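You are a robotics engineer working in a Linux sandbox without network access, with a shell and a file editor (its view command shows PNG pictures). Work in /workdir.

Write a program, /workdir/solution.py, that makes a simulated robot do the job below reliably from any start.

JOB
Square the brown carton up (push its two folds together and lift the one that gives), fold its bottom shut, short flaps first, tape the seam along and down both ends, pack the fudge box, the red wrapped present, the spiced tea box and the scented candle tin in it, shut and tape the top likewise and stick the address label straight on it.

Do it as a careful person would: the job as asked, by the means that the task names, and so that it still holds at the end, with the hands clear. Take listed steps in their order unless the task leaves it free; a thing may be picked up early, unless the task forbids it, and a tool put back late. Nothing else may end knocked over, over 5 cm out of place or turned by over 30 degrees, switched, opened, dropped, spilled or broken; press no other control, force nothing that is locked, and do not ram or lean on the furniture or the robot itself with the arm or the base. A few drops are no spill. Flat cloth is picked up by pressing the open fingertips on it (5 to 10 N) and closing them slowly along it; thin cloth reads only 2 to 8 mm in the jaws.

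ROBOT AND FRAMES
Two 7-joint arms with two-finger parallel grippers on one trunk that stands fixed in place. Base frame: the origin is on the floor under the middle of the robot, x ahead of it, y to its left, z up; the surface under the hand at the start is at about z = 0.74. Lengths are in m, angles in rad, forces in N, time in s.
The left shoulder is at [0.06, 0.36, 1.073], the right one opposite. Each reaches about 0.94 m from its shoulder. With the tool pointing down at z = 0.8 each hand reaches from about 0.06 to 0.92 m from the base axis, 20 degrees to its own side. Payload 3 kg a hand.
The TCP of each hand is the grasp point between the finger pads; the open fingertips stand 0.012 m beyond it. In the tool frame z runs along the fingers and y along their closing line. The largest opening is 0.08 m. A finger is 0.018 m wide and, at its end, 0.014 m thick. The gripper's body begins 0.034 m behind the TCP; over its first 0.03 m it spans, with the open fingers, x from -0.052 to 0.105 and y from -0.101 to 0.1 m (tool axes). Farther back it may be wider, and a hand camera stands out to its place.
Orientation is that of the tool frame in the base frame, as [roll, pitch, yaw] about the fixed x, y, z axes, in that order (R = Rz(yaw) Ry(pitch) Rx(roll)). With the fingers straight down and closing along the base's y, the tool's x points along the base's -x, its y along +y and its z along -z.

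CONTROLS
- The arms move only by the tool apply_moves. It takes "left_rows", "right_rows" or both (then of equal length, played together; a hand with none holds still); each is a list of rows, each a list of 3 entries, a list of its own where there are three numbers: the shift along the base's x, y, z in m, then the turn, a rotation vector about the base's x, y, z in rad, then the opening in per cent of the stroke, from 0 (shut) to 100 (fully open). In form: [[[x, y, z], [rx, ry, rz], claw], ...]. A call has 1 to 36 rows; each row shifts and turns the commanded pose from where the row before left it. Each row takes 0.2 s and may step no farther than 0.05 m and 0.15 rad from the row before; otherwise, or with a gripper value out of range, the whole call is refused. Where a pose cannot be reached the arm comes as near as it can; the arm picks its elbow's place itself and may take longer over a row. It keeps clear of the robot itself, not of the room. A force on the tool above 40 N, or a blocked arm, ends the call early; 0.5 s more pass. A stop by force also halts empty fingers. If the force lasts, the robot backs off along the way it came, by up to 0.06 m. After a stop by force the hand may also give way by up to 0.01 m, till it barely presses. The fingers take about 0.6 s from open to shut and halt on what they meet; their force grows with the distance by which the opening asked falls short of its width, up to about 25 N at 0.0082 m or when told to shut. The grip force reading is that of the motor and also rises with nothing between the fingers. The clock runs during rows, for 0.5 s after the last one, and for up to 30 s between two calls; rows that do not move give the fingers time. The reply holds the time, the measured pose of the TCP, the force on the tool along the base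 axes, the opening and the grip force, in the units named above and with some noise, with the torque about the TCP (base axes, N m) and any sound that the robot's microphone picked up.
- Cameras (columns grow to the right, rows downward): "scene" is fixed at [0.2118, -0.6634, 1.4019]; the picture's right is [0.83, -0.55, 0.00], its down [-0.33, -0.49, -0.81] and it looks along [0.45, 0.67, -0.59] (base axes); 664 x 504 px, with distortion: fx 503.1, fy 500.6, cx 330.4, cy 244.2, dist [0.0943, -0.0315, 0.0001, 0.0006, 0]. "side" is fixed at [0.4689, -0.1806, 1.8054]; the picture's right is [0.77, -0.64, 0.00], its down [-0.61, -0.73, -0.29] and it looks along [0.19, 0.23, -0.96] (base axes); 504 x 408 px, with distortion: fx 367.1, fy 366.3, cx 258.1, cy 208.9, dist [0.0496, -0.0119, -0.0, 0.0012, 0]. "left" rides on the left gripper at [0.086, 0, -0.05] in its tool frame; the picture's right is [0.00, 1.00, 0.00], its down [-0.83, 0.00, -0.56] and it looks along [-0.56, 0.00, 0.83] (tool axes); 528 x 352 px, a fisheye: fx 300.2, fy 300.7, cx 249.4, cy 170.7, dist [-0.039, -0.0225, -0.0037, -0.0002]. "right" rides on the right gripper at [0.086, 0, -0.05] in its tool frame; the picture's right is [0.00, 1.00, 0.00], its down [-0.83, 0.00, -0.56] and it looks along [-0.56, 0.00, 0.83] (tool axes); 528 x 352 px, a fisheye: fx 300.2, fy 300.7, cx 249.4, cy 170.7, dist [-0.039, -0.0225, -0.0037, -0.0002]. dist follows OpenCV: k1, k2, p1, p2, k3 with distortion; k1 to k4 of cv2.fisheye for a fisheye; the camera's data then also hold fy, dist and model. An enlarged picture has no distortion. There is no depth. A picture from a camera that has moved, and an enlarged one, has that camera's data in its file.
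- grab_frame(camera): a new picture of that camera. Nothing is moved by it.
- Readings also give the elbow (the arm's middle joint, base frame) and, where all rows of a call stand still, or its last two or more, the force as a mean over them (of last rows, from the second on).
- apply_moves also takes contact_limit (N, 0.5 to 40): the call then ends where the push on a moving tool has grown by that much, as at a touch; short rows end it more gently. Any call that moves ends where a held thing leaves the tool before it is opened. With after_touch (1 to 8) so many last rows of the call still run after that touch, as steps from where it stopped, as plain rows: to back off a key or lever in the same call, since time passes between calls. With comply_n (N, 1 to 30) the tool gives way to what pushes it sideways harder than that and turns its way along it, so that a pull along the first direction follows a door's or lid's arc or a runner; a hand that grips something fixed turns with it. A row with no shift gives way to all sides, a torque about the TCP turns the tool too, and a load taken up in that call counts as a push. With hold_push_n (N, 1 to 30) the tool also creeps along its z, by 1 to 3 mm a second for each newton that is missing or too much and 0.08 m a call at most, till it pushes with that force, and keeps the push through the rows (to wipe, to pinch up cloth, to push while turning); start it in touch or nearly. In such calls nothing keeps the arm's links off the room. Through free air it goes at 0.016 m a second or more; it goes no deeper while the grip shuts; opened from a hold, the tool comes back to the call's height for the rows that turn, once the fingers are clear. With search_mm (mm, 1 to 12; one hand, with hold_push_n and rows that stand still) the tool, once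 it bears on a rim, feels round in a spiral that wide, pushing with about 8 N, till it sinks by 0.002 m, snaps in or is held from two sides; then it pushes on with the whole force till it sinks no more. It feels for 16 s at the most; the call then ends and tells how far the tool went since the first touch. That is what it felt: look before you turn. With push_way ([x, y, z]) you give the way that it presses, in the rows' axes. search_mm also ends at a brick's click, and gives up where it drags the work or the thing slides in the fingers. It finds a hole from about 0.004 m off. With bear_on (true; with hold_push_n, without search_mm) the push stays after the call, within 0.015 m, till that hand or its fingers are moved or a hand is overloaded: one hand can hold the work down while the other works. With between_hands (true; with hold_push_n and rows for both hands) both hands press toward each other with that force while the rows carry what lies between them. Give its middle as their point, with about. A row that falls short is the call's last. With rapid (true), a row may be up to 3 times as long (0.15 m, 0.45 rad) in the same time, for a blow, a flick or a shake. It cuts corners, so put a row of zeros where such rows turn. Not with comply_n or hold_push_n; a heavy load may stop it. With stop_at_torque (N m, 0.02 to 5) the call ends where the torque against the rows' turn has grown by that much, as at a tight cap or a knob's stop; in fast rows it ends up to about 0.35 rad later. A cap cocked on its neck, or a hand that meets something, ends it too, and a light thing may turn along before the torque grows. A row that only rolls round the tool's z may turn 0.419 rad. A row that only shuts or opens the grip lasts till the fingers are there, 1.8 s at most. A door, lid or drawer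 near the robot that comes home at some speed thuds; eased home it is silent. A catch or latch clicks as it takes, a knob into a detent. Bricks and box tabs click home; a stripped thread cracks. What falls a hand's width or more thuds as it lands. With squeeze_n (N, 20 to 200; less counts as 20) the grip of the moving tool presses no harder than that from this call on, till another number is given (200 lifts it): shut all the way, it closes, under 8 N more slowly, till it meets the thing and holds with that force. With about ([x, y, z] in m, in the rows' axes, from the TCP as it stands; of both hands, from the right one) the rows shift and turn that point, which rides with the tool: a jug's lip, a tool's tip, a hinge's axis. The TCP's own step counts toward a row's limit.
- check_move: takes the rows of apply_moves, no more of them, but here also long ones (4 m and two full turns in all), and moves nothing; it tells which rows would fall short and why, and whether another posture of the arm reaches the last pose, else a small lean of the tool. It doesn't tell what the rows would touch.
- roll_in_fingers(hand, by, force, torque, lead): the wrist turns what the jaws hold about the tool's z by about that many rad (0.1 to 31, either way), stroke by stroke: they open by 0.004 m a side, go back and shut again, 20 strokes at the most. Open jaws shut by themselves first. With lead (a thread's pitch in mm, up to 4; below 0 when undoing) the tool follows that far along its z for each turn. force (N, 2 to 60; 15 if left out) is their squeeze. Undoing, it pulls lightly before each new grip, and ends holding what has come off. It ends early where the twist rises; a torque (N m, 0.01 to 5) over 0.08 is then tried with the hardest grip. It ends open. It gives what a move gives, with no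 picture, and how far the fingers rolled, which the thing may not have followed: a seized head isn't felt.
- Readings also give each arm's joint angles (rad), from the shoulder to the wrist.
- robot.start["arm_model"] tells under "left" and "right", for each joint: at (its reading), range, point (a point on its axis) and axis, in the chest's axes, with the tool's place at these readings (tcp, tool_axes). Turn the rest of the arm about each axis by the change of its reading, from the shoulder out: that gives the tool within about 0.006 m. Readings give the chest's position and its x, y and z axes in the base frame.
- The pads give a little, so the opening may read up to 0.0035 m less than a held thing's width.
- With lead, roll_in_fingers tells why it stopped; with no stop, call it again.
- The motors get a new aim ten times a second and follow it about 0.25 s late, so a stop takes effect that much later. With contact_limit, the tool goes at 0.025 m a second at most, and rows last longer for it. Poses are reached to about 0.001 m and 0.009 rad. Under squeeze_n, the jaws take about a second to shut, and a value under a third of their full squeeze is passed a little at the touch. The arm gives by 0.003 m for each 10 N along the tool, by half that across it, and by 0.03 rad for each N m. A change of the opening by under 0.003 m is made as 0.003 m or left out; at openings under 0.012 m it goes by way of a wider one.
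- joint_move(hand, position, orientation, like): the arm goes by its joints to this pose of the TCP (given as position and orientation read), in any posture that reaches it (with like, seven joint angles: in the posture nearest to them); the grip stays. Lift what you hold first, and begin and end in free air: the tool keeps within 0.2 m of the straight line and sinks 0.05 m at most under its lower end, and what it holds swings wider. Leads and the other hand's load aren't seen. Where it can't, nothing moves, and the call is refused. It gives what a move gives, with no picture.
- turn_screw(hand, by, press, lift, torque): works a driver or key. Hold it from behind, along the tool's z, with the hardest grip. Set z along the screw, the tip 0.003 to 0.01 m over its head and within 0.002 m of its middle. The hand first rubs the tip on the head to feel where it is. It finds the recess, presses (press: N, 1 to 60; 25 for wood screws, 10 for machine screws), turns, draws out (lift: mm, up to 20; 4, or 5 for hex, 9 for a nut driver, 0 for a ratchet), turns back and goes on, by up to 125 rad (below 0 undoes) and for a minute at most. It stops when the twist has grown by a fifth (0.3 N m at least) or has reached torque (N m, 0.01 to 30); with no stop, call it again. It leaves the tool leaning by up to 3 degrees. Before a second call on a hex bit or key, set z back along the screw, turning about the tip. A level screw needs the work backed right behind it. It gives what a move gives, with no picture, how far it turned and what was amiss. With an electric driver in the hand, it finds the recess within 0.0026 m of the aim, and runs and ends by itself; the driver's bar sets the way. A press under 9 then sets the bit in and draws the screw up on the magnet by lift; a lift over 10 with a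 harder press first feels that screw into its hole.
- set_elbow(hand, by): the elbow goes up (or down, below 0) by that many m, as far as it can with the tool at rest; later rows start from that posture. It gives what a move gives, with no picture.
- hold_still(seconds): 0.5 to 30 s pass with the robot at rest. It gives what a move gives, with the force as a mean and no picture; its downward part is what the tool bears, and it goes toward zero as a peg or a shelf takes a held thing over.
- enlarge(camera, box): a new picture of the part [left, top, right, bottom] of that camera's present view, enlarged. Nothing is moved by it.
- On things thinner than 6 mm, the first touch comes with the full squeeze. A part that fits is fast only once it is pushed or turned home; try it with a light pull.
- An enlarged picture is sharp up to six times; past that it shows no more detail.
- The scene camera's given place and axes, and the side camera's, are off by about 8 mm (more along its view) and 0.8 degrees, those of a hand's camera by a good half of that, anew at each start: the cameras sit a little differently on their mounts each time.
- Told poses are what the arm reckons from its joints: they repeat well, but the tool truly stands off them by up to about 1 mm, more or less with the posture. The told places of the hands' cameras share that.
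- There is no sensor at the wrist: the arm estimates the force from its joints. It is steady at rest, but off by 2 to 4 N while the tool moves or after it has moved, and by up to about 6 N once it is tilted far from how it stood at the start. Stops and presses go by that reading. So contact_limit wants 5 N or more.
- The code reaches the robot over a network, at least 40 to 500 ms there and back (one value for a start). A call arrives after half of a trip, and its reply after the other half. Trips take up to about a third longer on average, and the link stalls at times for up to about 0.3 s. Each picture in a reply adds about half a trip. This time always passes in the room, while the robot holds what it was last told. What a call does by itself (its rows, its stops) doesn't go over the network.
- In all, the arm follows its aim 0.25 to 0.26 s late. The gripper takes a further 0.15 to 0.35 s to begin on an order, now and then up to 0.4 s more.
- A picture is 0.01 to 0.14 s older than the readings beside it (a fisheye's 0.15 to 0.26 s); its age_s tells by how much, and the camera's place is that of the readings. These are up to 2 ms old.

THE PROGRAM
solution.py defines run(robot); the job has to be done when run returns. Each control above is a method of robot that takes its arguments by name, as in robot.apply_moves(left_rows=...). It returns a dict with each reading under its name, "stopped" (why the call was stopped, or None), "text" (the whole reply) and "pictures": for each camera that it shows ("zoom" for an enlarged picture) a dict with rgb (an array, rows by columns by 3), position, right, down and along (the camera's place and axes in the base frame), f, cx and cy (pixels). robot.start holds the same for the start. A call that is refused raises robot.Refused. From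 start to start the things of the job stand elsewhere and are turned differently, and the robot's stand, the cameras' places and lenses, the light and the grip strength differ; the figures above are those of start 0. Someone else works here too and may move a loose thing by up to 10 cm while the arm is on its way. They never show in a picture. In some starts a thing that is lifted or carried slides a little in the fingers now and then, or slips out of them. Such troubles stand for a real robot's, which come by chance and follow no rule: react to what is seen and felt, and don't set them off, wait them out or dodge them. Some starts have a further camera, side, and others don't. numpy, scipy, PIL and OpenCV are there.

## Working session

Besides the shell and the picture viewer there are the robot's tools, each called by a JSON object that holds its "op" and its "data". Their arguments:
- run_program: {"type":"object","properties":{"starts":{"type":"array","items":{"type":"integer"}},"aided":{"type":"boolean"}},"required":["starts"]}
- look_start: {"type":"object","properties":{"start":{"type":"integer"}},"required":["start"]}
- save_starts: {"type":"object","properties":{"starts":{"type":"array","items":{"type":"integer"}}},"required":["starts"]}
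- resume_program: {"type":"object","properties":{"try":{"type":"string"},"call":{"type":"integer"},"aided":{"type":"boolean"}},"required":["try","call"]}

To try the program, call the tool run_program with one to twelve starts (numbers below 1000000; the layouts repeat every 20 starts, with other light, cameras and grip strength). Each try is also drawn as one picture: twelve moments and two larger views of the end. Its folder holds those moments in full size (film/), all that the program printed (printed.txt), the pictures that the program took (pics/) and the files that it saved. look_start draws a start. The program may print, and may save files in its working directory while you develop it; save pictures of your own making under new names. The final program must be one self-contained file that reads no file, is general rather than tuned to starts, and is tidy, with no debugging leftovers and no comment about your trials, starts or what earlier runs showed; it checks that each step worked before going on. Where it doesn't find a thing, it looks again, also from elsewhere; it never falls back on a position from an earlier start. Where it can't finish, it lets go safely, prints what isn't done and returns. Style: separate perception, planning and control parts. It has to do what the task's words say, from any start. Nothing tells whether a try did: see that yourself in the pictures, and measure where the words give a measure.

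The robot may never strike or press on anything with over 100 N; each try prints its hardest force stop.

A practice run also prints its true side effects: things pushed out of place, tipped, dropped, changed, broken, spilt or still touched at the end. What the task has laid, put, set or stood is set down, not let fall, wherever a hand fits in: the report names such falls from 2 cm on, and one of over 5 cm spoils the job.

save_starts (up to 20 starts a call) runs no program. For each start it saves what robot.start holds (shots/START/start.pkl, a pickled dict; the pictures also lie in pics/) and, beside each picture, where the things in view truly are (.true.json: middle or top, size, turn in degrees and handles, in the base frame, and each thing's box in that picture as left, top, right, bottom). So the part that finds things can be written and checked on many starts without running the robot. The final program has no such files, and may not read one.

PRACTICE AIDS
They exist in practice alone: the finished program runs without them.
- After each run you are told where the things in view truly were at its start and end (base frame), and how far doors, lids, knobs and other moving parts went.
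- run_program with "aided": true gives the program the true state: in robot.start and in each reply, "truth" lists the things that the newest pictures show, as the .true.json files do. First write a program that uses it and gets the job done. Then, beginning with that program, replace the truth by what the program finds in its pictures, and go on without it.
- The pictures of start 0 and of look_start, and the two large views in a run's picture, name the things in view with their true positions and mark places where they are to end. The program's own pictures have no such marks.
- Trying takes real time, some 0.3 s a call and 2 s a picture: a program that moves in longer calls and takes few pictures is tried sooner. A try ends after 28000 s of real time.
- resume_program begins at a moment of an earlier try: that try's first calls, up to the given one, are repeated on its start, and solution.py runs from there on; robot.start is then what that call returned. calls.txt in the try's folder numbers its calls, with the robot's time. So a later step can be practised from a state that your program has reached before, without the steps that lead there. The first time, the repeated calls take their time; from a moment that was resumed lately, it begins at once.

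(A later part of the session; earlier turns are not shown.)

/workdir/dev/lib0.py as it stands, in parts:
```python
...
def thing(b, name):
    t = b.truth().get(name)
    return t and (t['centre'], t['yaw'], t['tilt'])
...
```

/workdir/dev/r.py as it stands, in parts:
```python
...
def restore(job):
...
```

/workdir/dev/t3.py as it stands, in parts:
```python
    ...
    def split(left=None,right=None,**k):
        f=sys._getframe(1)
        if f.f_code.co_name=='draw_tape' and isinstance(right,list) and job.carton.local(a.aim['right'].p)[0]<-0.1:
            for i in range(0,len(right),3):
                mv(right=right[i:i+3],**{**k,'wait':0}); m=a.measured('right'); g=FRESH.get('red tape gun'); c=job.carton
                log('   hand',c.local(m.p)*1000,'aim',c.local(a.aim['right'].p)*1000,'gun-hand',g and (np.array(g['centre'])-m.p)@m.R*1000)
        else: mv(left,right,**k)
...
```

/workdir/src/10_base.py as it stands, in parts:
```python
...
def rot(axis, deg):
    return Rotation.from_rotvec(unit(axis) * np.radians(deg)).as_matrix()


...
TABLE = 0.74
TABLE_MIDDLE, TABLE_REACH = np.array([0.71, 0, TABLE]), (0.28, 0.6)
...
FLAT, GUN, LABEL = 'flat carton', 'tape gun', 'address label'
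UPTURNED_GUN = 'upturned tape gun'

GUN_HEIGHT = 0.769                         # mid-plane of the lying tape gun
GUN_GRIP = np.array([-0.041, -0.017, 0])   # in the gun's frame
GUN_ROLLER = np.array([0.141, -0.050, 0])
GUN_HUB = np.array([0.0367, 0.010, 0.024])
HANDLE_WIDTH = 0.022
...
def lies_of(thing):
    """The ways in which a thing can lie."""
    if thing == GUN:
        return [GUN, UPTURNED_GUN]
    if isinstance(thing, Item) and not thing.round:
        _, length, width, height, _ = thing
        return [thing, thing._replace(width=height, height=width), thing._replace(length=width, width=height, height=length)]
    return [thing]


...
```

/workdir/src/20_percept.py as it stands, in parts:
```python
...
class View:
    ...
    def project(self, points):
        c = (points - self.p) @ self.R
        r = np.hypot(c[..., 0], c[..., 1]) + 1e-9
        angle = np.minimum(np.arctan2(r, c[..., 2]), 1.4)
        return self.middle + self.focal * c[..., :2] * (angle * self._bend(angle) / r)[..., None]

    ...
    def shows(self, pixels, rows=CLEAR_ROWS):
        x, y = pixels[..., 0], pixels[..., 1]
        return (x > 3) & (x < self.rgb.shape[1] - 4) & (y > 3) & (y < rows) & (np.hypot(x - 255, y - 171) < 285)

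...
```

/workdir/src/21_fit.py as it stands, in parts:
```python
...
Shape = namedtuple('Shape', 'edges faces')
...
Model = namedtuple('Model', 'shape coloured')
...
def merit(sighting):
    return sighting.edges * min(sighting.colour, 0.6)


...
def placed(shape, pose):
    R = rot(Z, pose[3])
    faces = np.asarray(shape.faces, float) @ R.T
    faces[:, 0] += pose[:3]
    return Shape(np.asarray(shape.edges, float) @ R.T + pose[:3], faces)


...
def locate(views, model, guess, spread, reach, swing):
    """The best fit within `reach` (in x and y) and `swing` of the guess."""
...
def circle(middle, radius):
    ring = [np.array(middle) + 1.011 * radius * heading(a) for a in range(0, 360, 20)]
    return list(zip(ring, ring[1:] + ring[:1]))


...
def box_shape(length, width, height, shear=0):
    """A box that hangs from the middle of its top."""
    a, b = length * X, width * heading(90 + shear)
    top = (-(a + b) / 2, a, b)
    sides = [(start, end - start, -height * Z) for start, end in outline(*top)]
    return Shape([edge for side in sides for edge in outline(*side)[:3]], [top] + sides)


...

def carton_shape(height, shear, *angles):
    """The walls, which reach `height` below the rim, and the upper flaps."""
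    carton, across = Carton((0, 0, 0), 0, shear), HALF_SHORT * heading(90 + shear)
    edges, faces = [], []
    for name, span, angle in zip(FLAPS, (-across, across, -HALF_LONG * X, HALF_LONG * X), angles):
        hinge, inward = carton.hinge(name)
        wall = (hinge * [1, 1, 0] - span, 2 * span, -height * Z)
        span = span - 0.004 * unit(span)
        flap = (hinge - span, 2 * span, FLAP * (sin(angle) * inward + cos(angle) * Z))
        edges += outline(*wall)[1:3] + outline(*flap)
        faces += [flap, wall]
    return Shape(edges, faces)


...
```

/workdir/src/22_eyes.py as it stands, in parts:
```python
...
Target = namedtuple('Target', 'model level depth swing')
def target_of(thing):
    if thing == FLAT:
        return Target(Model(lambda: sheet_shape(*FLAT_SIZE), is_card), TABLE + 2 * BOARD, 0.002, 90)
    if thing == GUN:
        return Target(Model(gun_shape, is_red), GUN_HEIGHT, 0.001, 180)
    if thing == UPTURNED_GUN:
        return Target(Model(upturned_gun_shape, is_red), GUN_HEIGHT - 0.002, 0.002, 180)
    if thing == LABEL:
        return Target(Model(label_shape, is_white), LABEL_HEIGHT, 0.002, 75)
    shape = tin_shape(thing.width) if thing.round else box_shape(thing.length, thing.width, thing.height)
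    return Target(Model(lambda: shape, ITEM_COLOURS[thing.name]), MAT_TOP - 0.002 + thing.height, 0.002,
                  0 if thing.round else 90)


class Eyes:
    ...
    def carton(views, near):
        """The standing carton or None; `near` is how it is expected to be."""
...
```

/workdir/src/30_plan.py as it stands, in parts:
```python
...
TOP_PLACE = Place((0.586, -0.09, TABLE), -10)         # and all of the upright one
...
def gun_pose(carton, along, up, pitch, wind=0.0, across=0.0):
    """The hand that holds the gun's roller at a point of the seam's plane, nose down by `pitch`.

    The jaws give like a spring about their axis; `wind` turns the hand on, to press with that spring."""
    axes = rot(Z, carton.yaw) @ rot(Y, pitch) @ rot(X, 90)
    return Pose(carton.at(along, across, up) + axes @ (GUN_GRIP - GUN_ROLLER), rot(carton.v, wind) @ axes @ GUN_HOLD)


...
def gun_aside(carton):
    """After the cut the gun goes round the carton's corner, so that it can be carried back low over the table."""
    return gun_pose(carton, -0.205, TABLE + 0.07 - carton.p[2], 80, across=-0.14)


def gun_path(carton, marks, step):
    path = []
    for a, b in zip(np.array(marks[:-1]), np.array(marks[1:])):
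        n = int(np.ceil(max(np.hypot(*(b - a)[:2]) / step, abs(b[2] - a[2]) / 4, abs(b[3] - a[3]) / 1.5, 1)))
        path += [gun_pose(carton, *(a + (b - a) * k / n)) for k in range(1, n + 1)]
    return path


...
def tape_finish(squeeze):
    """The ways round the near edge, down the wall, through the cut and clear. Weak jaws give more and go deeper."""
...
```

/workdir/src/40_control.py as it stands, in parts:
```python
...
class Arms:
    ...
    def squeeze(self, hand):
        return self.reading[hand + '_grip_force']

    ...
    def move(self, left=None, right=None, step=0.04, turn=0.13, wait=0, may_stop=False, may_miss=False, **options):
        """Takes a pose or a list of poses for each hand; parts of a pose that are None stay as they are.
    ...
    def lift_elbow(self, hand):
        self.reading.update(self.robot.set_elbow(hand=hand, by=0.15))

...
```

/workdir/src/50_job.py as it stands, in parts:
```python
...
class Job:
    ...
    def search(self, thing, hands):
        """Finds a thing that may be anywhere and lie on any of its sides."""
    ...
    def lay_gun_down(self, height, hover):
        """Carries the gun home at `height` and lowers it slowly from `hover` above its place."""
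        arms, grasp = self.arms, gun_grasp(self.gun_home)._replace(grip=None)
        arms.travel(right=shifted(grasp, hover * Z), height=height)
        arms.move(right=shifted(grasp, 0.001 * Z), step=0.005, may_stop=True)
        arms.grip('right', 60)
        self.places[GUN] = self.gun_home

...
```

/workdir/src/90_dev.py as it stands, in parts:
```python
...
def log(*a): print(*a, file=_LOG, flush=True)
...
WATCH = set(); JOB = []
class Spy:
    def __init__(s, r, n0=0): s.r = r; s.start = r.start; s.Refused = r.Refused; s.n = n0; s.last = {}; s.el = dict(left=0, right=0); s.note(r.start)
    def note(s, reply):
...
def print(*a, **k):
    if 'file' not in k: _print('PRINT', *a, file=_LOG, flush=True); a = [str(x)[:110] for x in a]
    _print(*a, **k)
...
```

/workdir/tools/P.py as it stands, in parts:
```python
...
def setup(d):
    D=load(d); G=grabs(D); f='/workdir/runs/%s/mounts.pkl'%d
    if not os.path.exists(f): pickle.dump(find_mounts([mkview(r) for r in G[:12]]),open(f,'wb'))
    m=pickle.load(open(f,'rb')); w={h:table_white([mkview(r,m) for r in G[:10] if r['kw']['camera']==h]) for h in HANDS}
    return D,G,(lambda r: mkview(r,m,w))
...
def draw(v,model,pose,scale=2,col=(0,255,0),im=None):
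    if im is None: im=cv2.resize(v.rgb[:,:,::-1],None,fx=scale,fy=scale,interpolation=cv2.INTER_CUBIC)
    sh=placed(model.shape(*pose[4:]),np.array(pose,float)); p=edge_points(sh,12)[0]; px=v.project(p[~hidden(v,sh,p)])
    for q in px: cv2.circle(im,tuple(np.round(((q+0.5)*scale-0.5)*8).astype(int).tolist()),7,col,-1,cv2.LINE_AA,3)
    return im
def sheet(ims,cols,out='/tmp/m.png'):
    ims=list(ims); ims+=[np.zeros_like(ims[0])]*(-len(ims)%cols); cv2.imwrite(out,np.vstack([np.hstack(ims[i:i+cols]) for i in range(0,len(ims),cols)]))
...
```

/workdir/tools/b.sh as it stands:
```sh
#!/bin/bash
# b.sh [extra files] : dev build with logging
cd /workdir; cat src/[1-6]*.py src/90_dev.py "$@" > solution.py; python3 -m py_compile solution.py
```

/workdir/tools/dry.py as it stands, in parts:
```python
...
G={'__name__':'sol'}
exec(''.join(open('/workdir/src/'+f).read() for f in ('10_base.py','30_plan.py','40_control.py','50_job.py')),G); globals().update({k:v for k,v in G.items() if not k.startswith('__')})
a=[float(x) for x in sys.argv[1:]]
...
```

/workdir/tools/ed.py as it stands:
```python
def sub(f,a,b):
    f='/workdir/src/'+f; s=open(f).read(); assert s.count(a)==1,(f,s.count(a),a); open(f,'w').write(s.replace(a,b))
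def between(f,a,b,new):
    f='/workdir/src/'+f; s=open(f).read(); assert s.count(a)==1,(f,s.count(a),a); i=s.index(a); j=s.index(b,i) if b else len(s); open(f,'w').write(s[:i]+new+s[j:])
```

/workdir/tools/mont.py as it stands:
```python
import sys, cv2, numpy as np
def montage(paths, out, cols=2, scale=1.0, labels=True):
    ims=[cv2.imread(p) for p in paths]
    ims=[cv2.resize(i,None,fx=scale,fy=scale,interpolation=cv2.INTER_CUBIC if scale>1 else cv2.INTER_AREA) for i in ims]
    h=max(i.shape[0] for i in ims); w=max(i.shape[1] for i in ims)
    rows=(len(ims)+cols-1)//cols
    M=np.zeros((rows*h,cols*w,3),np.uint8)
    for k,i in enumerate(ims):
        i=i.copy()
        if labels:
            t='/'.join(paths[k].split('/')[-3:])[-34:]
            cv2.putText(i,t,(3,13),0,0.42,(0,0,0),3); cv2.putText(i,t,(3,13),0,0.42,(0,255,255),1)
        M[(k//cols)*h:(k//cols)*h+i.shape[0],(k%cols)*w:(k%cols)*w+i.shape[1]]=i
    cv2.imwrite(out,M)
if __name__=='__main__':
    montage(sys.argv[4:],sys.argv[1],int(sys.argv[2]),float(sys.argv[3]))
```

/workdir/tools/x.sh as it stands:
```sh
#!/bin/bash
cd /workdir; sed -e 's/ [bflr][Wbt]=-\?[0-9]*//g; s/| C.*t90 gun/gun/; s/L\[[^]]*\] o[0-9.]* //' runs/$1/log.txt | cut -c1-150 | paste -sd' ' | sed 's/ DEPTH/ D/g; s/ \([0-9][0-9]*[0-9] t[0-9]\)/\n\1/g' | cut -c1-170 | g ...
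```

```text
truly, at the end (base frame, m): brown carton middle [0.63, -0.001, 0.866], turned 171.0 degrees; fudge box middle [0.629, 0.206, 0.761], turned -6.0 degrees; brown carton inside top [0.618, -0.076, 0.911], turned 171.0 degrees; red wrapped present middle [0.537, 0.306, 0.763], turned -4.0 degrees; spiced tea box middle [0.637, 0.297, 0.765], turned -1.0 degrees; scented candle tin middle [0.531, 0.212, 0.764], turned -94.0 degrees; address label middle [0.758, 0.224, 0.815], turned -108.0 degrees; red tape gun middle [0.655, -0.415, 0.769], turned 8.0 degrees; brown carton back wall middle [0.607, -0.152, 0.866], turned to 90.1 degrees (shut 90.0, open 0.0); brown carton front bottom flap middle [0.624, -0.038, 0.917], turned to 90.3 degrees (shut 90.0, open 0.0); brown carton back bottom flap middle [0.613, -0.115, 0.917], turned to 90.3 degrees (shut 90.0, open 0.0); brown carton right bottom flap middle [0.546, -0.065, 0.913], turned to 90.0 degrees (shut 90.0, open 0.0); brown carton left bottom flap middle [0.691, -0.088, 0.913], turned to 90.0 degrees (shut 90.0, open 0.0); brown carton back top flap middle [0.607, -0.152, 0.778], turned to 0.6 degrees (shut 90.0, open 0.0); brown carton right wall middle [0.508, -0.06, 0.866], turned to 89.9 degrees (shut 90.0, open 0.0); brown carton left wall middle [0.729, -0.094, 0.866], turned to 89.9 degrees (shut 90.0, open 0.0)
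truly, parts that move: brown carton back wall turns from 90 (shut) to 0 (open) degrees: 178 at the start, 45.2 to 178 on the way, 90.1 at the end; brown carton right wall turns from 90 (shut) to 0 (open) degrees: 2 at the start, 2 to 134.8 on the way, 89.9 at the end; brown carton back bottom flap turns from 90 (shut) to 0 (open) degrees: 0 at the start, -62.3 to 90.3 on the way, 90.3 at the end; brown carton right bottom flap turns from 90 (shut) to 0 (open) degrees: -0 at the start, -0 to 122 on the way, 90 at the end; brown carton back top flap turns from 90 (shut) to 0 (open) degrees: 0 at the start, -1.2 to 2.3 on the way, 0.6 at the end; brown carton right top flap turns from 90 (shut) to 0 (open) degrees: -0 at the start, -0 to 0.1 on the way, 0.1 at the end; brown carton front bottom flap turns from 90 (shut) to 0 (open) degrees: 0 at the start, -78.9 to 90.3 on the way, 90.3 at the end; brown carton left wall turns from 90 (shut) to 0 (open) degrees: 2 at the start, 2 to 134.8 on the way, 89.9 at the end
Trouble: injected: it left the tool
Fault: the flaps did not stay shut
Trouble: the long flaps are not down
Fault: the flaps did not stay shut
DONE
```

```bash
cd /workdir; cat > tools/inj.py <<'E'
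import sys,re,glob
for f in sorted(glob.glob('/workdir/runs/%s_*/log.txt'%sys.argv[1]),key=lambda f:int(re.search(r'start(\d+)',f).group(1))):
    L=open(f).read().split('\n'); i=[k for k,l in enumerate(L) if l.startswith('INJECT')]
    if not i: print(f,'none'); continue
    i=i[0]; g=[re.search(r'gun(\[.*?\] y\S+ t\d+)',l) for l in L[i:]]; g=[m.group(1) for m in g if m]
    w=[m.group(1) for m in (re.match(r'\d+ t\d+ (drag_gun|flip_gun|fetch_gun|lay_gun_down)',l) for l in L[i:]) if m]; w=[a for a,b in zip(w,['']+w) if a!=b]
    print(f.split('/')[3][4:],L[i][7:],g[:1],g[2:3],' '.join(x[:4] for x in w))
E
python3 tools/inj.py 096; python3 tools/mont.py /tmp/m.png 2 0.9 $(ls runs/096_start5/film/*.png | tail -1) $(ls runs/096_start9/film/*.png | tail -1); ls runs/096_start5/film
```

```text
start0 9 8 21 ['[0.483, -0.293, 0.769] y-10.0 t0'] ['[0.483, -0.293, 0.769] y-10.0 t0'] lay_ drag
start1 9 7 21 ['[0.499, -0.318, 0.769] y-10.0 t0'] ['[0.499, -0.318, 0.769] y-10.0 t0'] lay_ drag
start2 9 6 21 ['[0.46, -0.241, 0.769] y-39.0 t0'] ['[0.46, -0.241, 0.769] y-39.0 t0'] lay_ drag
start3 2 3 11 ['[0.739, -0.216, 0.769] y-171.0 t0'] ['[0.739, -0.216, 0.769] y-171.0 t0'] fetc drag fetc lay_
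start4 1 12 22 ['[0.66, -0.334, 0.769] y-20.0 t0'] ['[0.66, -0.334, 0.769] y-20.0 t0'] fetc drag fetc lay_
start5 1 15 22 ['[0.765, -0.285, 0.789] y-26.0 t90'] ['[0.765, -0.285, 0.789] y-26.0 t90'] fetc
start6 0 0 6 ['[0.646, -0.418, 0.769] y3.0 t0'] ['[0.646, -0.418, 0.769] y3.0 t0'] fetc lay_
start7 0 0 6 ['[0.647, -0.436, 0.769] y11.0 t0'] ['[0.647, -0.436, 0.769] y11.0 t0'] fetc lay_
start8 9 17 21 ['[0.638, -0.447, 0.769] y-7.0 t0'] ['[0.637, -0.434, 0.769] y-7.0 t0'] lay_ drag
start9 9 6 21 ['[0.489, -0.346, 0.779] y15.0 t89'] ['[0.489, -0.346, 0.779] y15.0 t89'] lay_
start10 1 7 18 ['[0.658, -0.37, 0.769] y-11.0 t0'] ['[0.658, -0.37, 0.769] y-11.0 t0'] fetc drag fetc lay_
start11 1 3 18 ['[0.635, -0.429, 0.769] y-2.0 t0'] ['[0.635, -0.429, 0.769] y-2.0 t0'] fetc lay_
00_0s.png
01_19s.png
02_58s.png
03_77s.png
04_120s.png
05_145s.png
06_186s.png
07_224s.png
08_293s.png
09_352s.png
10_447s.png
11_536s.png
```

View /tmp/m.png

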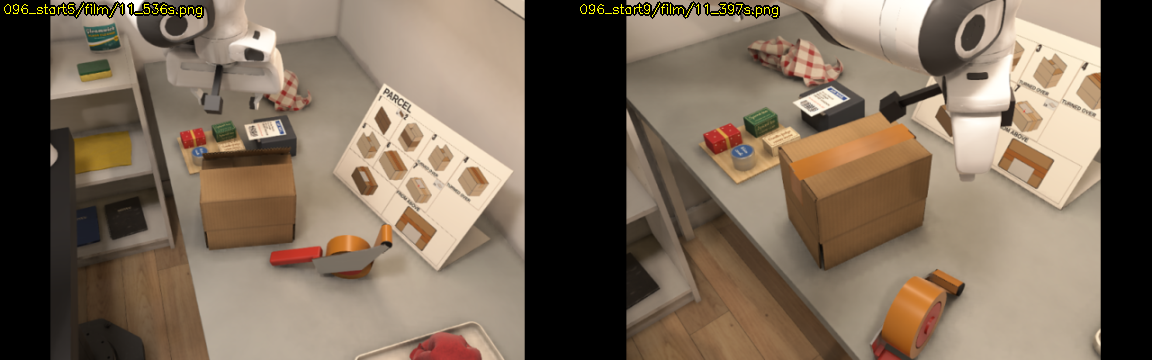

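```bash
cd /workdir && grep -B3 "held thing left" runs/096_start7/log.txt | sed -e 's/ [bflr][Wbt]=-\?[0-9]*//g; s/| C.*t90 gun/gun/' | cut -c1-150 | head -5; python3 tools/res.py 082_start53 273 > dev/r.py && cat > /tmp/e.py <<'E'
def main(job, steps):
    restore(job); arms=job.arms; c=job.carton; job.carton_goal=TOP_PLACE; WATCH.add('red tape gun')
    arms.aim['right']=gun_pose(c,-0.1235,-0.060,51)._replace(grip=0); arms.aim['left']=arms.aim['left']._replace(grip=60)
    def J(): log('   J',arms.reading['right_joint angles'],arms.reading['right_elbow'],arms.reading['right_position'])
    J(); arms.lift_elbow('right'); J()
    arms.move(right=gun_path(c,tape_finish(20)[3],0.008)); J()
    for m in ((-0.205,-0.035,78,-0.14),(-0.06,-0.04,66,-0.17)):
        arms.move(right=gun_pose(c,*m[:3],across=m[3]),step=0.04); J()
    job.lay_gun_down(0.88,0.025); J()
E
tools/b.sh dev/r.py /tmp/e.py
```

```text
SEE tape gun  1 ['e0.75 c1.00'] [ 0.6486 -0.4361  0.769 ] 10.7 err [ 1.6 -0.1  0. ] -0.3
150 t356 fetch_gun:1443 L[0, 0, 17] o72.0 R[0, 1, 3] o43.9 q0.19 g0 gun[0.647, -0.436, 0.769] y11.0 t0
151 t357 fetch_gun:1444 L[0, 0, 16] o72.0 R[0, 1, 4] o22.0 q0.48 g29 gun[0.647, -0.437, 0.769] y11.0 t0
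152 t359 fetch_gun:1448 L[0, 0, 16] o72.0 R[0, 0, 0] o0.0 q-0.02 g23 gun[0.649, -0.453, 0.769] y17.0 t0 !! stopped in row 5 (right hand): the held thi
PRINT Trouble: stopped in row 5 (right hand): the held thing left the tool; the commanded pose is now the measured one
```

{"op": "resume_program", "data": {"try": "082_start53", "call": 273, "aided": true}}

```text
start 53: the program ran to its end; ended at 652 s after 1 calls; force stops 0; side effects: parcel front top is still touched; tape gun is still touched; picture: runs/097_start53/film.png
truly, at the start (base frame, m): brown carton middle [0.658, -0.059, 0.742], turned -64.0 degrees; fudge box middle [0.627, 0.199, 0.761], turned -2.0 degrees; brown carton inside top [0.618, -0.079, 0.818], turned -64.0 degrees; red wrapped present middle [0.529, 0.293, 0.763], turned 0.0 degrees; spiced tea box middle [0.629, 0.291, 0.765], turned 3.0 degrees; scented candle tin middle [0.529, 0.199, 0.764], turned -90.0 degrees; address label middle [0.742, 0.214, 0.815], turned -82.0 degrees; brown carton front bottom flap middle [0.578, -0.098, 0.742], turned to 0.0 degrees (shut 90.0, open 0.0); brown carton left bottom flap middle [0.566, -0.065, 0.748], turned to 0.0 degrees (shut 90.0, open 0.0); plywood mat middle [0.579, 0.245, 0.743], turned -90.0 degrees; brown carton left wall middle [0.642, -0.028, 0.748], turned to 2.0 degrees (shut 90.0, open 0.0); brown carton back bottom flap middle [0.644, -0.233, 0.751], turned to 0.0 degrees (shut 90.0, open 0.0); brown carton back wall middle [0.724, -0.194, 0.751], turned to 178.0 degrees (shut 90.0, open 0.0); brown carton left top flap middle [0.719, 0.01, 0.748], turned to 0.0 degrees (shut 90.0, open 0.0); brown carton front top flap middle [0.738, -0.02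, 0.742], turned to 0.0 degrees (shut 90.0, open 0.0); brown carton back top flap middle [0.804, -0.155, 0.751], turned to 0.0 degrees (shut 90.0, open 0.0)
truly, at the end (base frame, m): brown carton middle [0.597, -0.011, 0.792], turned -9.0 degrees; address label middle [0.742, 0.214, 0.815], turned -82.0 degrees; brown carton right top flap middle [0.66, -0.101, 0.839], turned to 90.0 degrees (shut 90.0, open 0.0); red tape gun middle [0.414, -0.059, 0.92], turned -9.0 degrees; brown carton front top flap middle [0.591, -0.049, 0.843], turned to 90.3 degrees (shut 90.0, open 0.0); brown carton back top flap middle [0.584, -0.126, 0.843], turned to 90.3 degrees (shut 90.0, open 0.0); brown carton right wall middle [0.698, -0.105, 0.792], turned to 87.5 degrees (shut 90.0, open 0.0); brown carton left top flap middle [0.515, -0.074, 0.839], turned to 90.0 degrees (shut 90.0, open 0.0); brown carton left wall middle [0.477, -0.069, 0.792], turned to 87.5 degrees (shut 90.0, open 0.0); label feeder middle [0.768, 0.217, 0.777], turned -82.0 degrees; leaflet middle [1.013, -0.129, 0.873], turned -94.0 degrees; plywood mat middle [0.579, 0.245, 0.743], turned -90.0 degrees
truly, parts that move: brown carton front bottom flap turns from 90 (shut) to 0 (open) degrees: 0 at the start, 0 to 0 on the way, 0 at the end; brown carton left bottom flap turns from 90 (shut) to 0 (open) degrees: 0 at the start, 0 to 0 on the way, 0 at the end; brown carton left wall turns from 90 (shut) to 0 (open) degrees: 2 at the start, 2 to 87.5 on the way, 87.5 at the end; brown carton back bottom flap turns from 90 (shut) to 0 (open) degrees: 0 at the start, 0 to 0 on the way, 0 at the end; brown carton back wall turns from 90 (shut) to 0 (open) degrees: 178 at the start, 178 to 178 on the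 way, 178 at the end; brown carton left top flap turns from 90 (shut) to 0 (open) degrees: 0 at the start, 0 to 90 on the way, 90 at the end; brown carton front top flap turns from 90 (shut) to 0 (open) degrees: 0 at the start, 0 to 90.3 on the way, 90.3 at the end; brown carton back top flap turns from 90 (shut) to 0 (open) degrees: 0 at the start, 0 to 90.3 on the way, 90.3 at the end
KeyError('right_joint angles')
```

```bash
cd /workdir && sed -e 's/ [bflr][Wbt]=-\?[0-9]*//g; s/| C.*t90 gun/gun/; s/L\[[^]]*\] o[0-9.]* //' $(ls -d runs/* | tail -1)/log.txt | cut -c1-170
```

```text
   J [1.969, -0.848, -1.571, 2.73, 2.417, 0.463, -1.115] [0.2279, -0.546, 1.282] [0.3769, -0.0537, 0.9444]
EXC KeyError('right_joint angles') [('lift_elbow', 1139), ('call', 1718)]
PRINT KeyError('right_joint angles')
```

```bash
cd /workdir && sed -i "s/s.n = n0; s.last = {};/s.n = n0; s.last = {k: v for k, v in r.start.items() if k not in ('pictures', 'truth', 'arm_model')};/" src/90_dev.py && tools/b.sh dev/r.py /tmp/e.py; cat > tools/l.sh <<'E'
#!/bin/bash
cd /workdir; sed -e 's/ [bflr][Wbt]=-\?[0-9]*//g; s/| C.*t9[01] gun/gun/; s/L\[[^]]*\] o[0-9.]* //; s/| C.*//' ${1:-$(ls -d runs/* | tail -1)}/log.txt | cut -c1-${2:-170}
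E
chmod +x tools/l.sh
```

```text
(no output)
```

{"op": "resume_program", "data": {"try": "082_start53", "call": 273, "aided": true}}

```text
start 53: the program ran to its end; ended at 671 s after 8 calls; force stops 0; side effects: parcel front top is still touched; picture: runs/098_start53/film.png
truly, at the start (base frame, m): brown carton middle [0.658, -0.059, 0.742], turned -64.0 degrees; fudge box middle [0.627, 0.199, 0.761], turned -2.0 degrees; brown carton inside top [0.618, -0.079, 0.818], turned -64.0 degrees; red wrapped present middle [0.529, 0.293, 0.763], turned 0.0 degrees; spiced tea box middle [0.629, 0.291, 0.765], turned 3.0 degrees; scented candle tin middle [0.529, 0.199, 0.764], turned -90.0 degrees; address label middle [0.742, 0.214, 0.815], turned -82.0 degrees; brown carton front bottom flap middle [0.578, -0.098, 0.742], turned to 0.0 degrees (shut 90.0, open 0.0); brown carton left bottom flap middle [0.566, -0.065, 0.748], turned to 0.0 degrees (shut 90.0, open 0.0); plywood mat middle [0.579, 0.245, 0.743], turned -90.0 degrees; brown carton left wall middle [0.642, -0.028, 0.748], turned to 2.0 degrees (shut 90.0, open 0.0); brown carton back bottom flap middle [0.644, -0.233, 0.751], turned to 0.0 degrees (shut 90.0, open 0.0); brown carton back wall middle [0.724, -0.194, 0.751], turned to 178.0 degrees (shut 90.0, open 0.0); brown carton left top flap middle [0.719, 0.01, 0.748], turned to 0.0 degrees (shut 90.0, open 0.0); brown carton front top flap middle [0.738, -0.02, 0.742], turned to 0.0 degrees (shut 90.0, open 0.0); brown carton back top flap middle [0.804, -0.155, 0.751], turned to 0.0 degrees (shut 90.0, open 0.0)
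truly, at the end (base frame, m): brown carton middle [0.597, -0.011, 0.792], turned -9.0 degrees; address label middle [0.742, 0.214, 0.815], turned -82.0 degrees; brown carton right top flap middle [0.66, -0.101, 0.839], turned to 90.0 degrees (shut 90.0, open 0.0); red tape gun middle [0.643, -0.413, 0.769], turned 8.0 degrees; brown carton front top flap middle [0.591, -0.049, 0.843], turned to 90.3 degrees (shut 90.0, open 0.0); brown carton back top flap middle [0.584, -0.126, 0.843], turned to 90.2 degrees (shut 90.0, open 0.0); brown carton right wall middle [0.698, -0.106, 0.792], turned to 87.5 degrees (shut 90.0, open 0.0); brown carton back wall middle [0.578, -0.163, 0.792], turned to 92.5 degrees (shut 90.0, open 0.0); brown carton left top flap middle [0.515, -0.074, 0.839], turned to 90.0 degrees (shut 90.0, open 0.0); brown carton back bottom flap middle [0.584, -0.126, 0.742], turned to 90.0 degrees (shut 90.0, open 0.0); brown carton left wall middle [0.477, -0.069, 0.792], turned to 87.5 degrees (shut 90.0, open 0.0); washing tray middle [0.864, -0.602, 0.751], turned 180.0 degrees; red christmas t-shirt middle [0.875, -0.606, 0.782], its own corners (two of the hem, then the upper outer ends) [[0.868, -0.534, 0.746], [0.886, -0.604, 0.745], [0.774, -0.649, 0.745], [0.955, -0.554, 0.745]], the middle of its top edge [0.86, -0.665, 0.751], 18% lying open; label feeder middle [0.768, 0.217, 0.777], turned -82.0 degrees; leaflet middle [1.013, -0.129, 0.873], turned -94.0 degrees; plywood mat middle [0.579, 0.245, 0.743], turned -90.0 degrees
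truly, parts that move: brown carton front bottom flap turns from 90 (shut) to 0 (open) degrees: 0 at the start, 0 to 0 on the way, 0 at the end; brown carton left bottom flap turns from 90 (shut) to 0 (open) degrees: 0 at the start, 0 to 0 on the way, 0 at the end; brown carton left wall turns from 90 (shut) to 0 (open) degrees: 2 at the start, 2 to 87.5 on the way, 87.5 at the end; brown carton back bottom flap turns from 90 (shut) to 0 (open) degrees: 0 at the start, 0 to 90 on the way, 90 at the end; brown carton back wall turns from 90 (shut) to 0 (open) degrees: 178 at the start, 92.5 to 178 on the way, 92.5 at the end; brown carton left top flap turns from 90 (shut) to 0 (open) degrees: 0 at the start, 0 to 90 on the way, 90 at the end; brown carton front top flap turns from 90 (shut) to 0 (open) degrees: 0 at the start, 0 to 90.3 on the way, 90.3 at the end; brown carton back top flap turns from 90 (shut) to 0 (open) degrees: 0 at the start, 0 to 90.3 on the way, 90.2 at the end
```

```bash
cd /workdir && tools/l.sh
```

```text
   J [1.969, -0.848, -1.571, 2.73, 2.417, 0.463, -1.115] [0.2279, -0.546, 1.282] [0.3769, -0.0537, 0.9444]
274 t652 set_elbow [1.969, -0.848, -1.571, 2.73, 2.417, 0.463, -1.115] [1.222, -0.136, -0.682, 2.843, 2.363, 0.977, -0.475] right hand out of reach, approached as far as 
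   J [1.222, -0.136, -0.682, 2.843, 2.363, 0.977, -0.475] [0.116, -0.3579, 1.3949] [0.3771, -0.0535, 0.9444]
275 t656  R[0, 2, -6] o22.1 q-0.08 g20 gun[0.381, -0.054, 0.938] y-8.0 t90 heard: snap
   J [1.246, -0.328, -0.667, 2.841, 2.143, 0.752, 0.164] [0.0949, -0.415, 1.3931] [0.3567, -0.0503, 0.9774]
276 t658  R[1, 3, -5] o22.0 q0.01 g19 gun[0.384, -0.196, 0.953] y-8.0 t90
   J [0.269, -0.506, -0.236, 3.033, 1.573, 1.066, 0.412] [-0.015, -0.401, 1.3879] [0.3587, -0.1926, 0.9916]
277 t660  R[0, 3, -4] o22.0 q-0.01 g20 gun[0.492, -0.244, 0.95] y-8.0 t90
   J [0.229, -0.15, -0.347, 2.744, 1.55, 1.197, 0.124] [0.0949, -0.3811, 1.397] [0.4591, -0.2395, 0.9819]
278 t665 lay_gun_down:1408 R[-2, 2, -4] o22.0 q0.03 g20 gun[0.646, -0.412, 0.793] y8.0 t1
279 t666 lay_gun_down:1408 R[0, 2, -4] o22.0 q0.09 g20 gun[0.643, -0.412, 0.794] y8.0 t1
280 t668 lay_gun_down:1409 R[-1, 1, -3] o22.0 q-0.04 g20 gun[0.644, -0.412, 0.77] y8.0 t0
281 t671 lay_gun_down:1410 R[-2, 1, 0] o48.0 q-0.42 g0 gun[0.643, -0.413, 0.769] y8.0 t0
   J [0.005, 0.571, -0.017, 2.238, 1.121, 0.065, -1.258] [0.3001, -0.36, 1.2948] [0.603, -0.4352, 0.77]
```

```bash
cd /workdir && python3 - <<'E'
exec(open('tools/ed.py').read())
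between('30_plan.py','def gun_aside(carton):','def gun_path','''def gun_aside(carton):
    """After the cut the gun goes round the carton's corner, so that it is carried back low over the table."""
    return [gun_pose(carton, -0.17, -0.05, 74, across=-0.125),
            gun_pose(carton, -0.04, TABLE + 0.07 - carton.p[2], 62, across=-0.17)]


''')
between('50_job.py','        for marks, step in zip(tape_finish','    def tape_shut','''        over, down, cut, leave = tape_finish(arms.squeeze('right'))
        for marks, step in ((over, 0.004), (down, 0.004), (cut, 0.005)):
            arms.move(right=gun_path(carton, marks, step), wait=2)
        arms.lift_elbow('right')
        arms.move(right=gun_path(carton, leave, 0.008) + gun_aside(carton), step=0.035)

''')
E
python3 - <<'E'
import sys; sys.path.insert(0,'/workdir/tools'); from P import *
ims=[]
for d in ('096_start5','096_start9'):
    D,G,V=setup(d); S=[r for r in G if 'search' in ' '.join(r['who'])][:12]
    print(d,len(S),[(r['n'],r['kw']['camera']) for r in S]); K=S[-1]['known']['red tape gun']; print(K)
    sel=[]
    for r in S:
        v=V(r); px=v.project(np.array(K['centre'])); 
        if v.shows(px): sel.append(v)
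    for v in sel[:3]: ims.append(v.rgb[:,:,::-1])
    ims+=[np.zeros_like(ims[0])]*(-len(ims)%3)
sheet(ims,3)
E
```

```text
096_start5 12 [(106, 'left'), (107, 'right'), (109, 'left'), (110, 'right'), (112, 'left'), (113, 'right'), (115, 'right'), (125, 'right'), (127, 'right'), (129, 'left'), (130, 'right'), (132, 'left')]
{'name': 'red tape gun', 'centre': [0.765, -0.285, 0.789], 'size': [0.307, 0.125, 0.058], 'yaw': -26.0, 'tilt': 90, 'foot_top_z': [0.676, 0.903], 'handles': [[0.681, -0.244, 0.772]]}
096_start9 12 [(129, 'left'), (130, 'right'), (132, 'left'), (133, 'right'), (135, 'left'), (136, 'right'), (138, 'left'), (139, 'right'), (141, 'left'), (142, 'right'), (145, 'left'), (146, 'right')]
{'name': 'red tape gun', 'centre': [0.489, -0.346, 0.779], 'size': [0.307, 0.125, 0.058], 'yaw': 15.0, 'tilt': 89, 'foot_top_z': [0.692, 0.866], 'handles': [[0.403, -0.368, 0.746]]}
```

View /tmp/m.png

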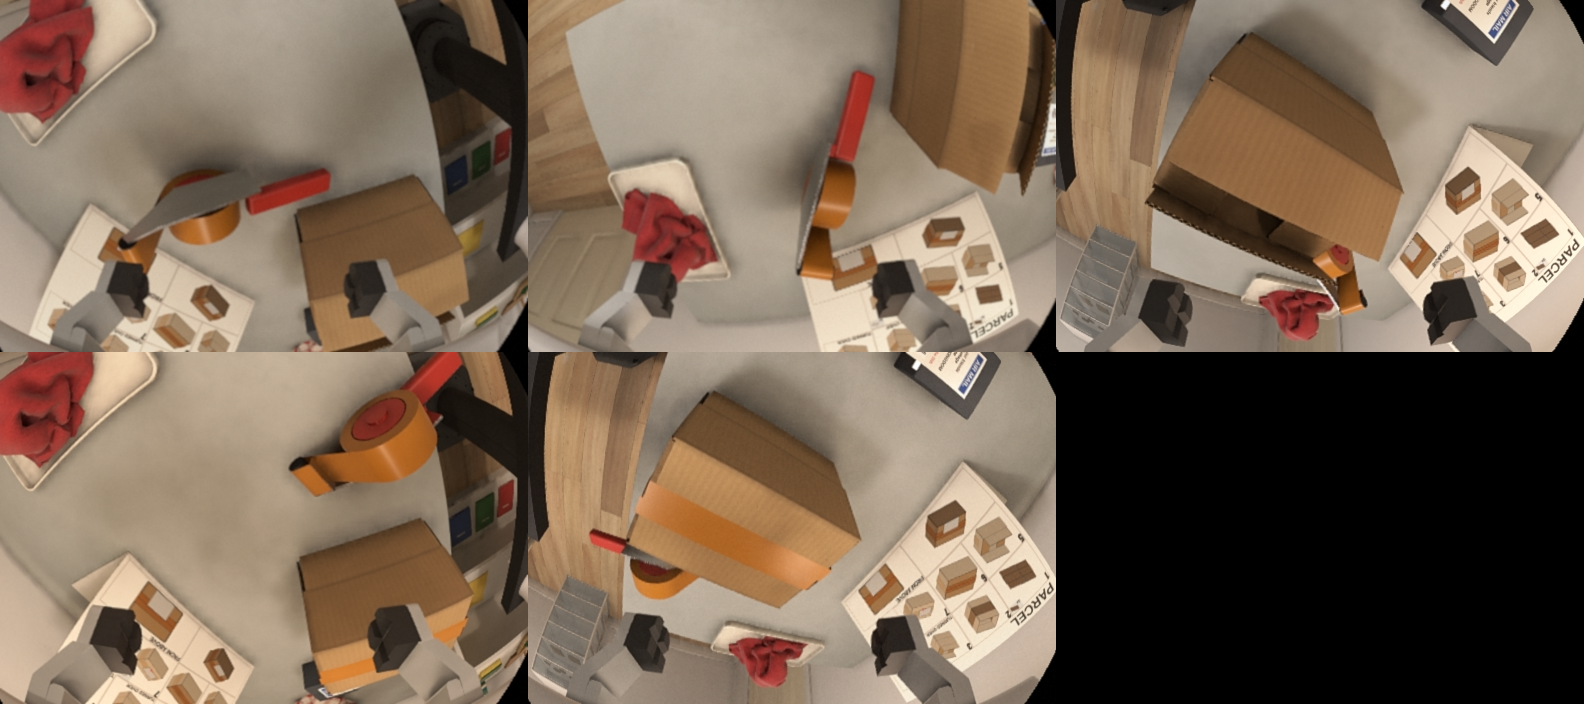

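```bash
cd /workdir && python3 - <<'E'
exec(open('tools/ed.py').read())
sub('10_base.py','''UPTURNED_GUN = 'upturned tape gun'
''','''UPTURNED_GUN = 'upturned tape gun'
# The gun can also stand on the rim of its roll, with its hub to the left (side 1) or to the right.
Edged = namedtuple('Edged', 'side pitch level')
EDGED_GUNS = [Edged(1, 22.5, 0.789), Edged(-1, 8, 0.781)]
''')
sub('10_base.py','return [GUN, UPTURNED_GUN]','return [GUN, UPTURNED_GUN, *EDGED_GUNS]')
sub('21_fit.py','''def carton_shape(height''','''def edged_gun_shape(lie):
    """The handle and the upper halves of the roll's two rims."""
    handle = placed(box_shape(0.131, 0.021, HANDLE_WIDTH), np.array([-0.0865, 0, 0.011 + 0.0175 * lie.side, 0]))
    rims = np.array([edge for face in (1, -1) for edge in circle(GUN_HUB * [1, 1, face], 0.0539)]) @ rot(X, -90 * lie.side).T
    R = rot(Y, -lie.pitch)
    return Shape(np.vstack([handle.edges, rims[rims[..., 2].min(1) > -0.012]]) @ R.T, handle.faces @ R.T)


def carton_shape(height''')
sub('22_eyes.py','''    if thing == LABEL:
''','''    if thing in EDGED_GUNS:
        return Target(Model(lambda: edged_gun_shape(thing), is_red), thing.level, 0.003, 180)
    if thing == LABEL:
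''')
E
cat > /tmp/t.py <<'E'
import sys; sys.path.insert(0,'/workdir/tools'); from P import *
def allfit(views,near=None,reach=0.14):
    out=[]
    for lie in lies_of(GUN):
        t=target_of(lie); m,r=(near,reach) if near is not None else (TABLE_MIDDLE,TABLE_REACH)
        s=locate(views,t.model,(*m[:2],t.level,0),(0.01,0.01,t.depth,5),r,180); out.append((lie,s))
    return out
def show(o): return ' | '.join('%s e%.2f c%.2f %s'%('NUAB'[i],s.edges,s.colour,np.round(s.pose,3).tolist()) for i,(l,s) in enumerate(o))
if __name__=='__main__':
  ims=[]
  for d in ('096_start5','096_start9'):
    D,G,V=setup(d); S=[r for r in G if 'search' in ' '.join(r['who'])]; K=S[0]['known']['red tape gun']
    print(d,K['centre'],K['yaw'],[(r['n'],r['kw']['camera'][0]) for r in S[:20]])
    for a,b in ((0,6),(9,15) if d[-1]=='5' else (6,12)):
        vs=[V(r) for r in S[a:b]]; t0=time.time(); o=allfit(vs); print(a,show(o),'%.1fs'%(time.time()-t0))
        l,s=max(o,key=lambda x:merit(x[1]))
        for v in vs:
            if v.hand=='right' and v.shows(v.project(np.array(K['centre']))): ims.append(draw(v,target_of(l).model,s.pose,1))
  sheet(ims[:6],3)
E
python3 /tmp/t.py
```

```text
096_start5 [0.765, -0.285, 0.789] -26.0 [(106, 'l'), (107, 'r'), (109, 'l'), (110, 'r'), (112, 'l'), (113, 'r'), (115, 'r'), (125, 'r'), (127, 'r'), (129, 'l'), (130, 'r'), (132, 'l'), (133, 'r'), (135, 'l'), (136, 'r'), (146, 'l'), (147, 'r'), (149, 'l'), (150, 'r'), (152, 'l')]
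0 N e0.41 c1.00 [0.914, -0.578, 0.768, 146.215] | U e0.56 c0.59 [0.968, -0.551, 0.767, -2.071] | A e0.57 c0.61 [0.765, -0.285, 0.788, -27.058] | B e0.48 c1.00 [0.862, -0.601, 0.781, 131.758] 28.5s
9 N e0.33 c0.75 [0.782, -0.588, 0.768, -159.195] | U e0.35 c0.93 [0.819, -0.597, 0.766, 147.327] | A e0.52 c0.73 [0.765, -0.285, 0.788, -26.959] | B e0.43 c0.57 [0.765, -0.285, 0.778, -28.419] 26.9s
096_start9 [0.489, -0.346, 0.779] 15.0 [(129, 'l'), (130, 'r'), (132, 'l'), (133, 'r'), (135, 'l'), (136, 'r'), (138, 'l'), (139, 'r'), (141, 'l'), (142, 'r'), (145, 'l'), (146, 'r')]
0 N e0.49 c1.00 [0.917, -0.58, 0.768, 140.935] | U e0.46 c0.89 [0.974, -0.544, 0.765, 6.349] | A e0.50 c0.99 [0.8, -0.597, 0.789, 132.094] | B e0.65 c0.70 [0.487, -0.345, 0.776, 13.239] 28.6s
6 N e0.41 c0.71 [0.866, -0.561, 0.762, 158.856] | U e0.44 c0.81 [0.855, -0.594, 0.77, 148.538] | A e0.38 c0.76 [0.721, -0.573, 0.788, -169.836] | B e0.47 c0.88 [0.803, -0.608, 0.78, 147.47] 27.0s
```

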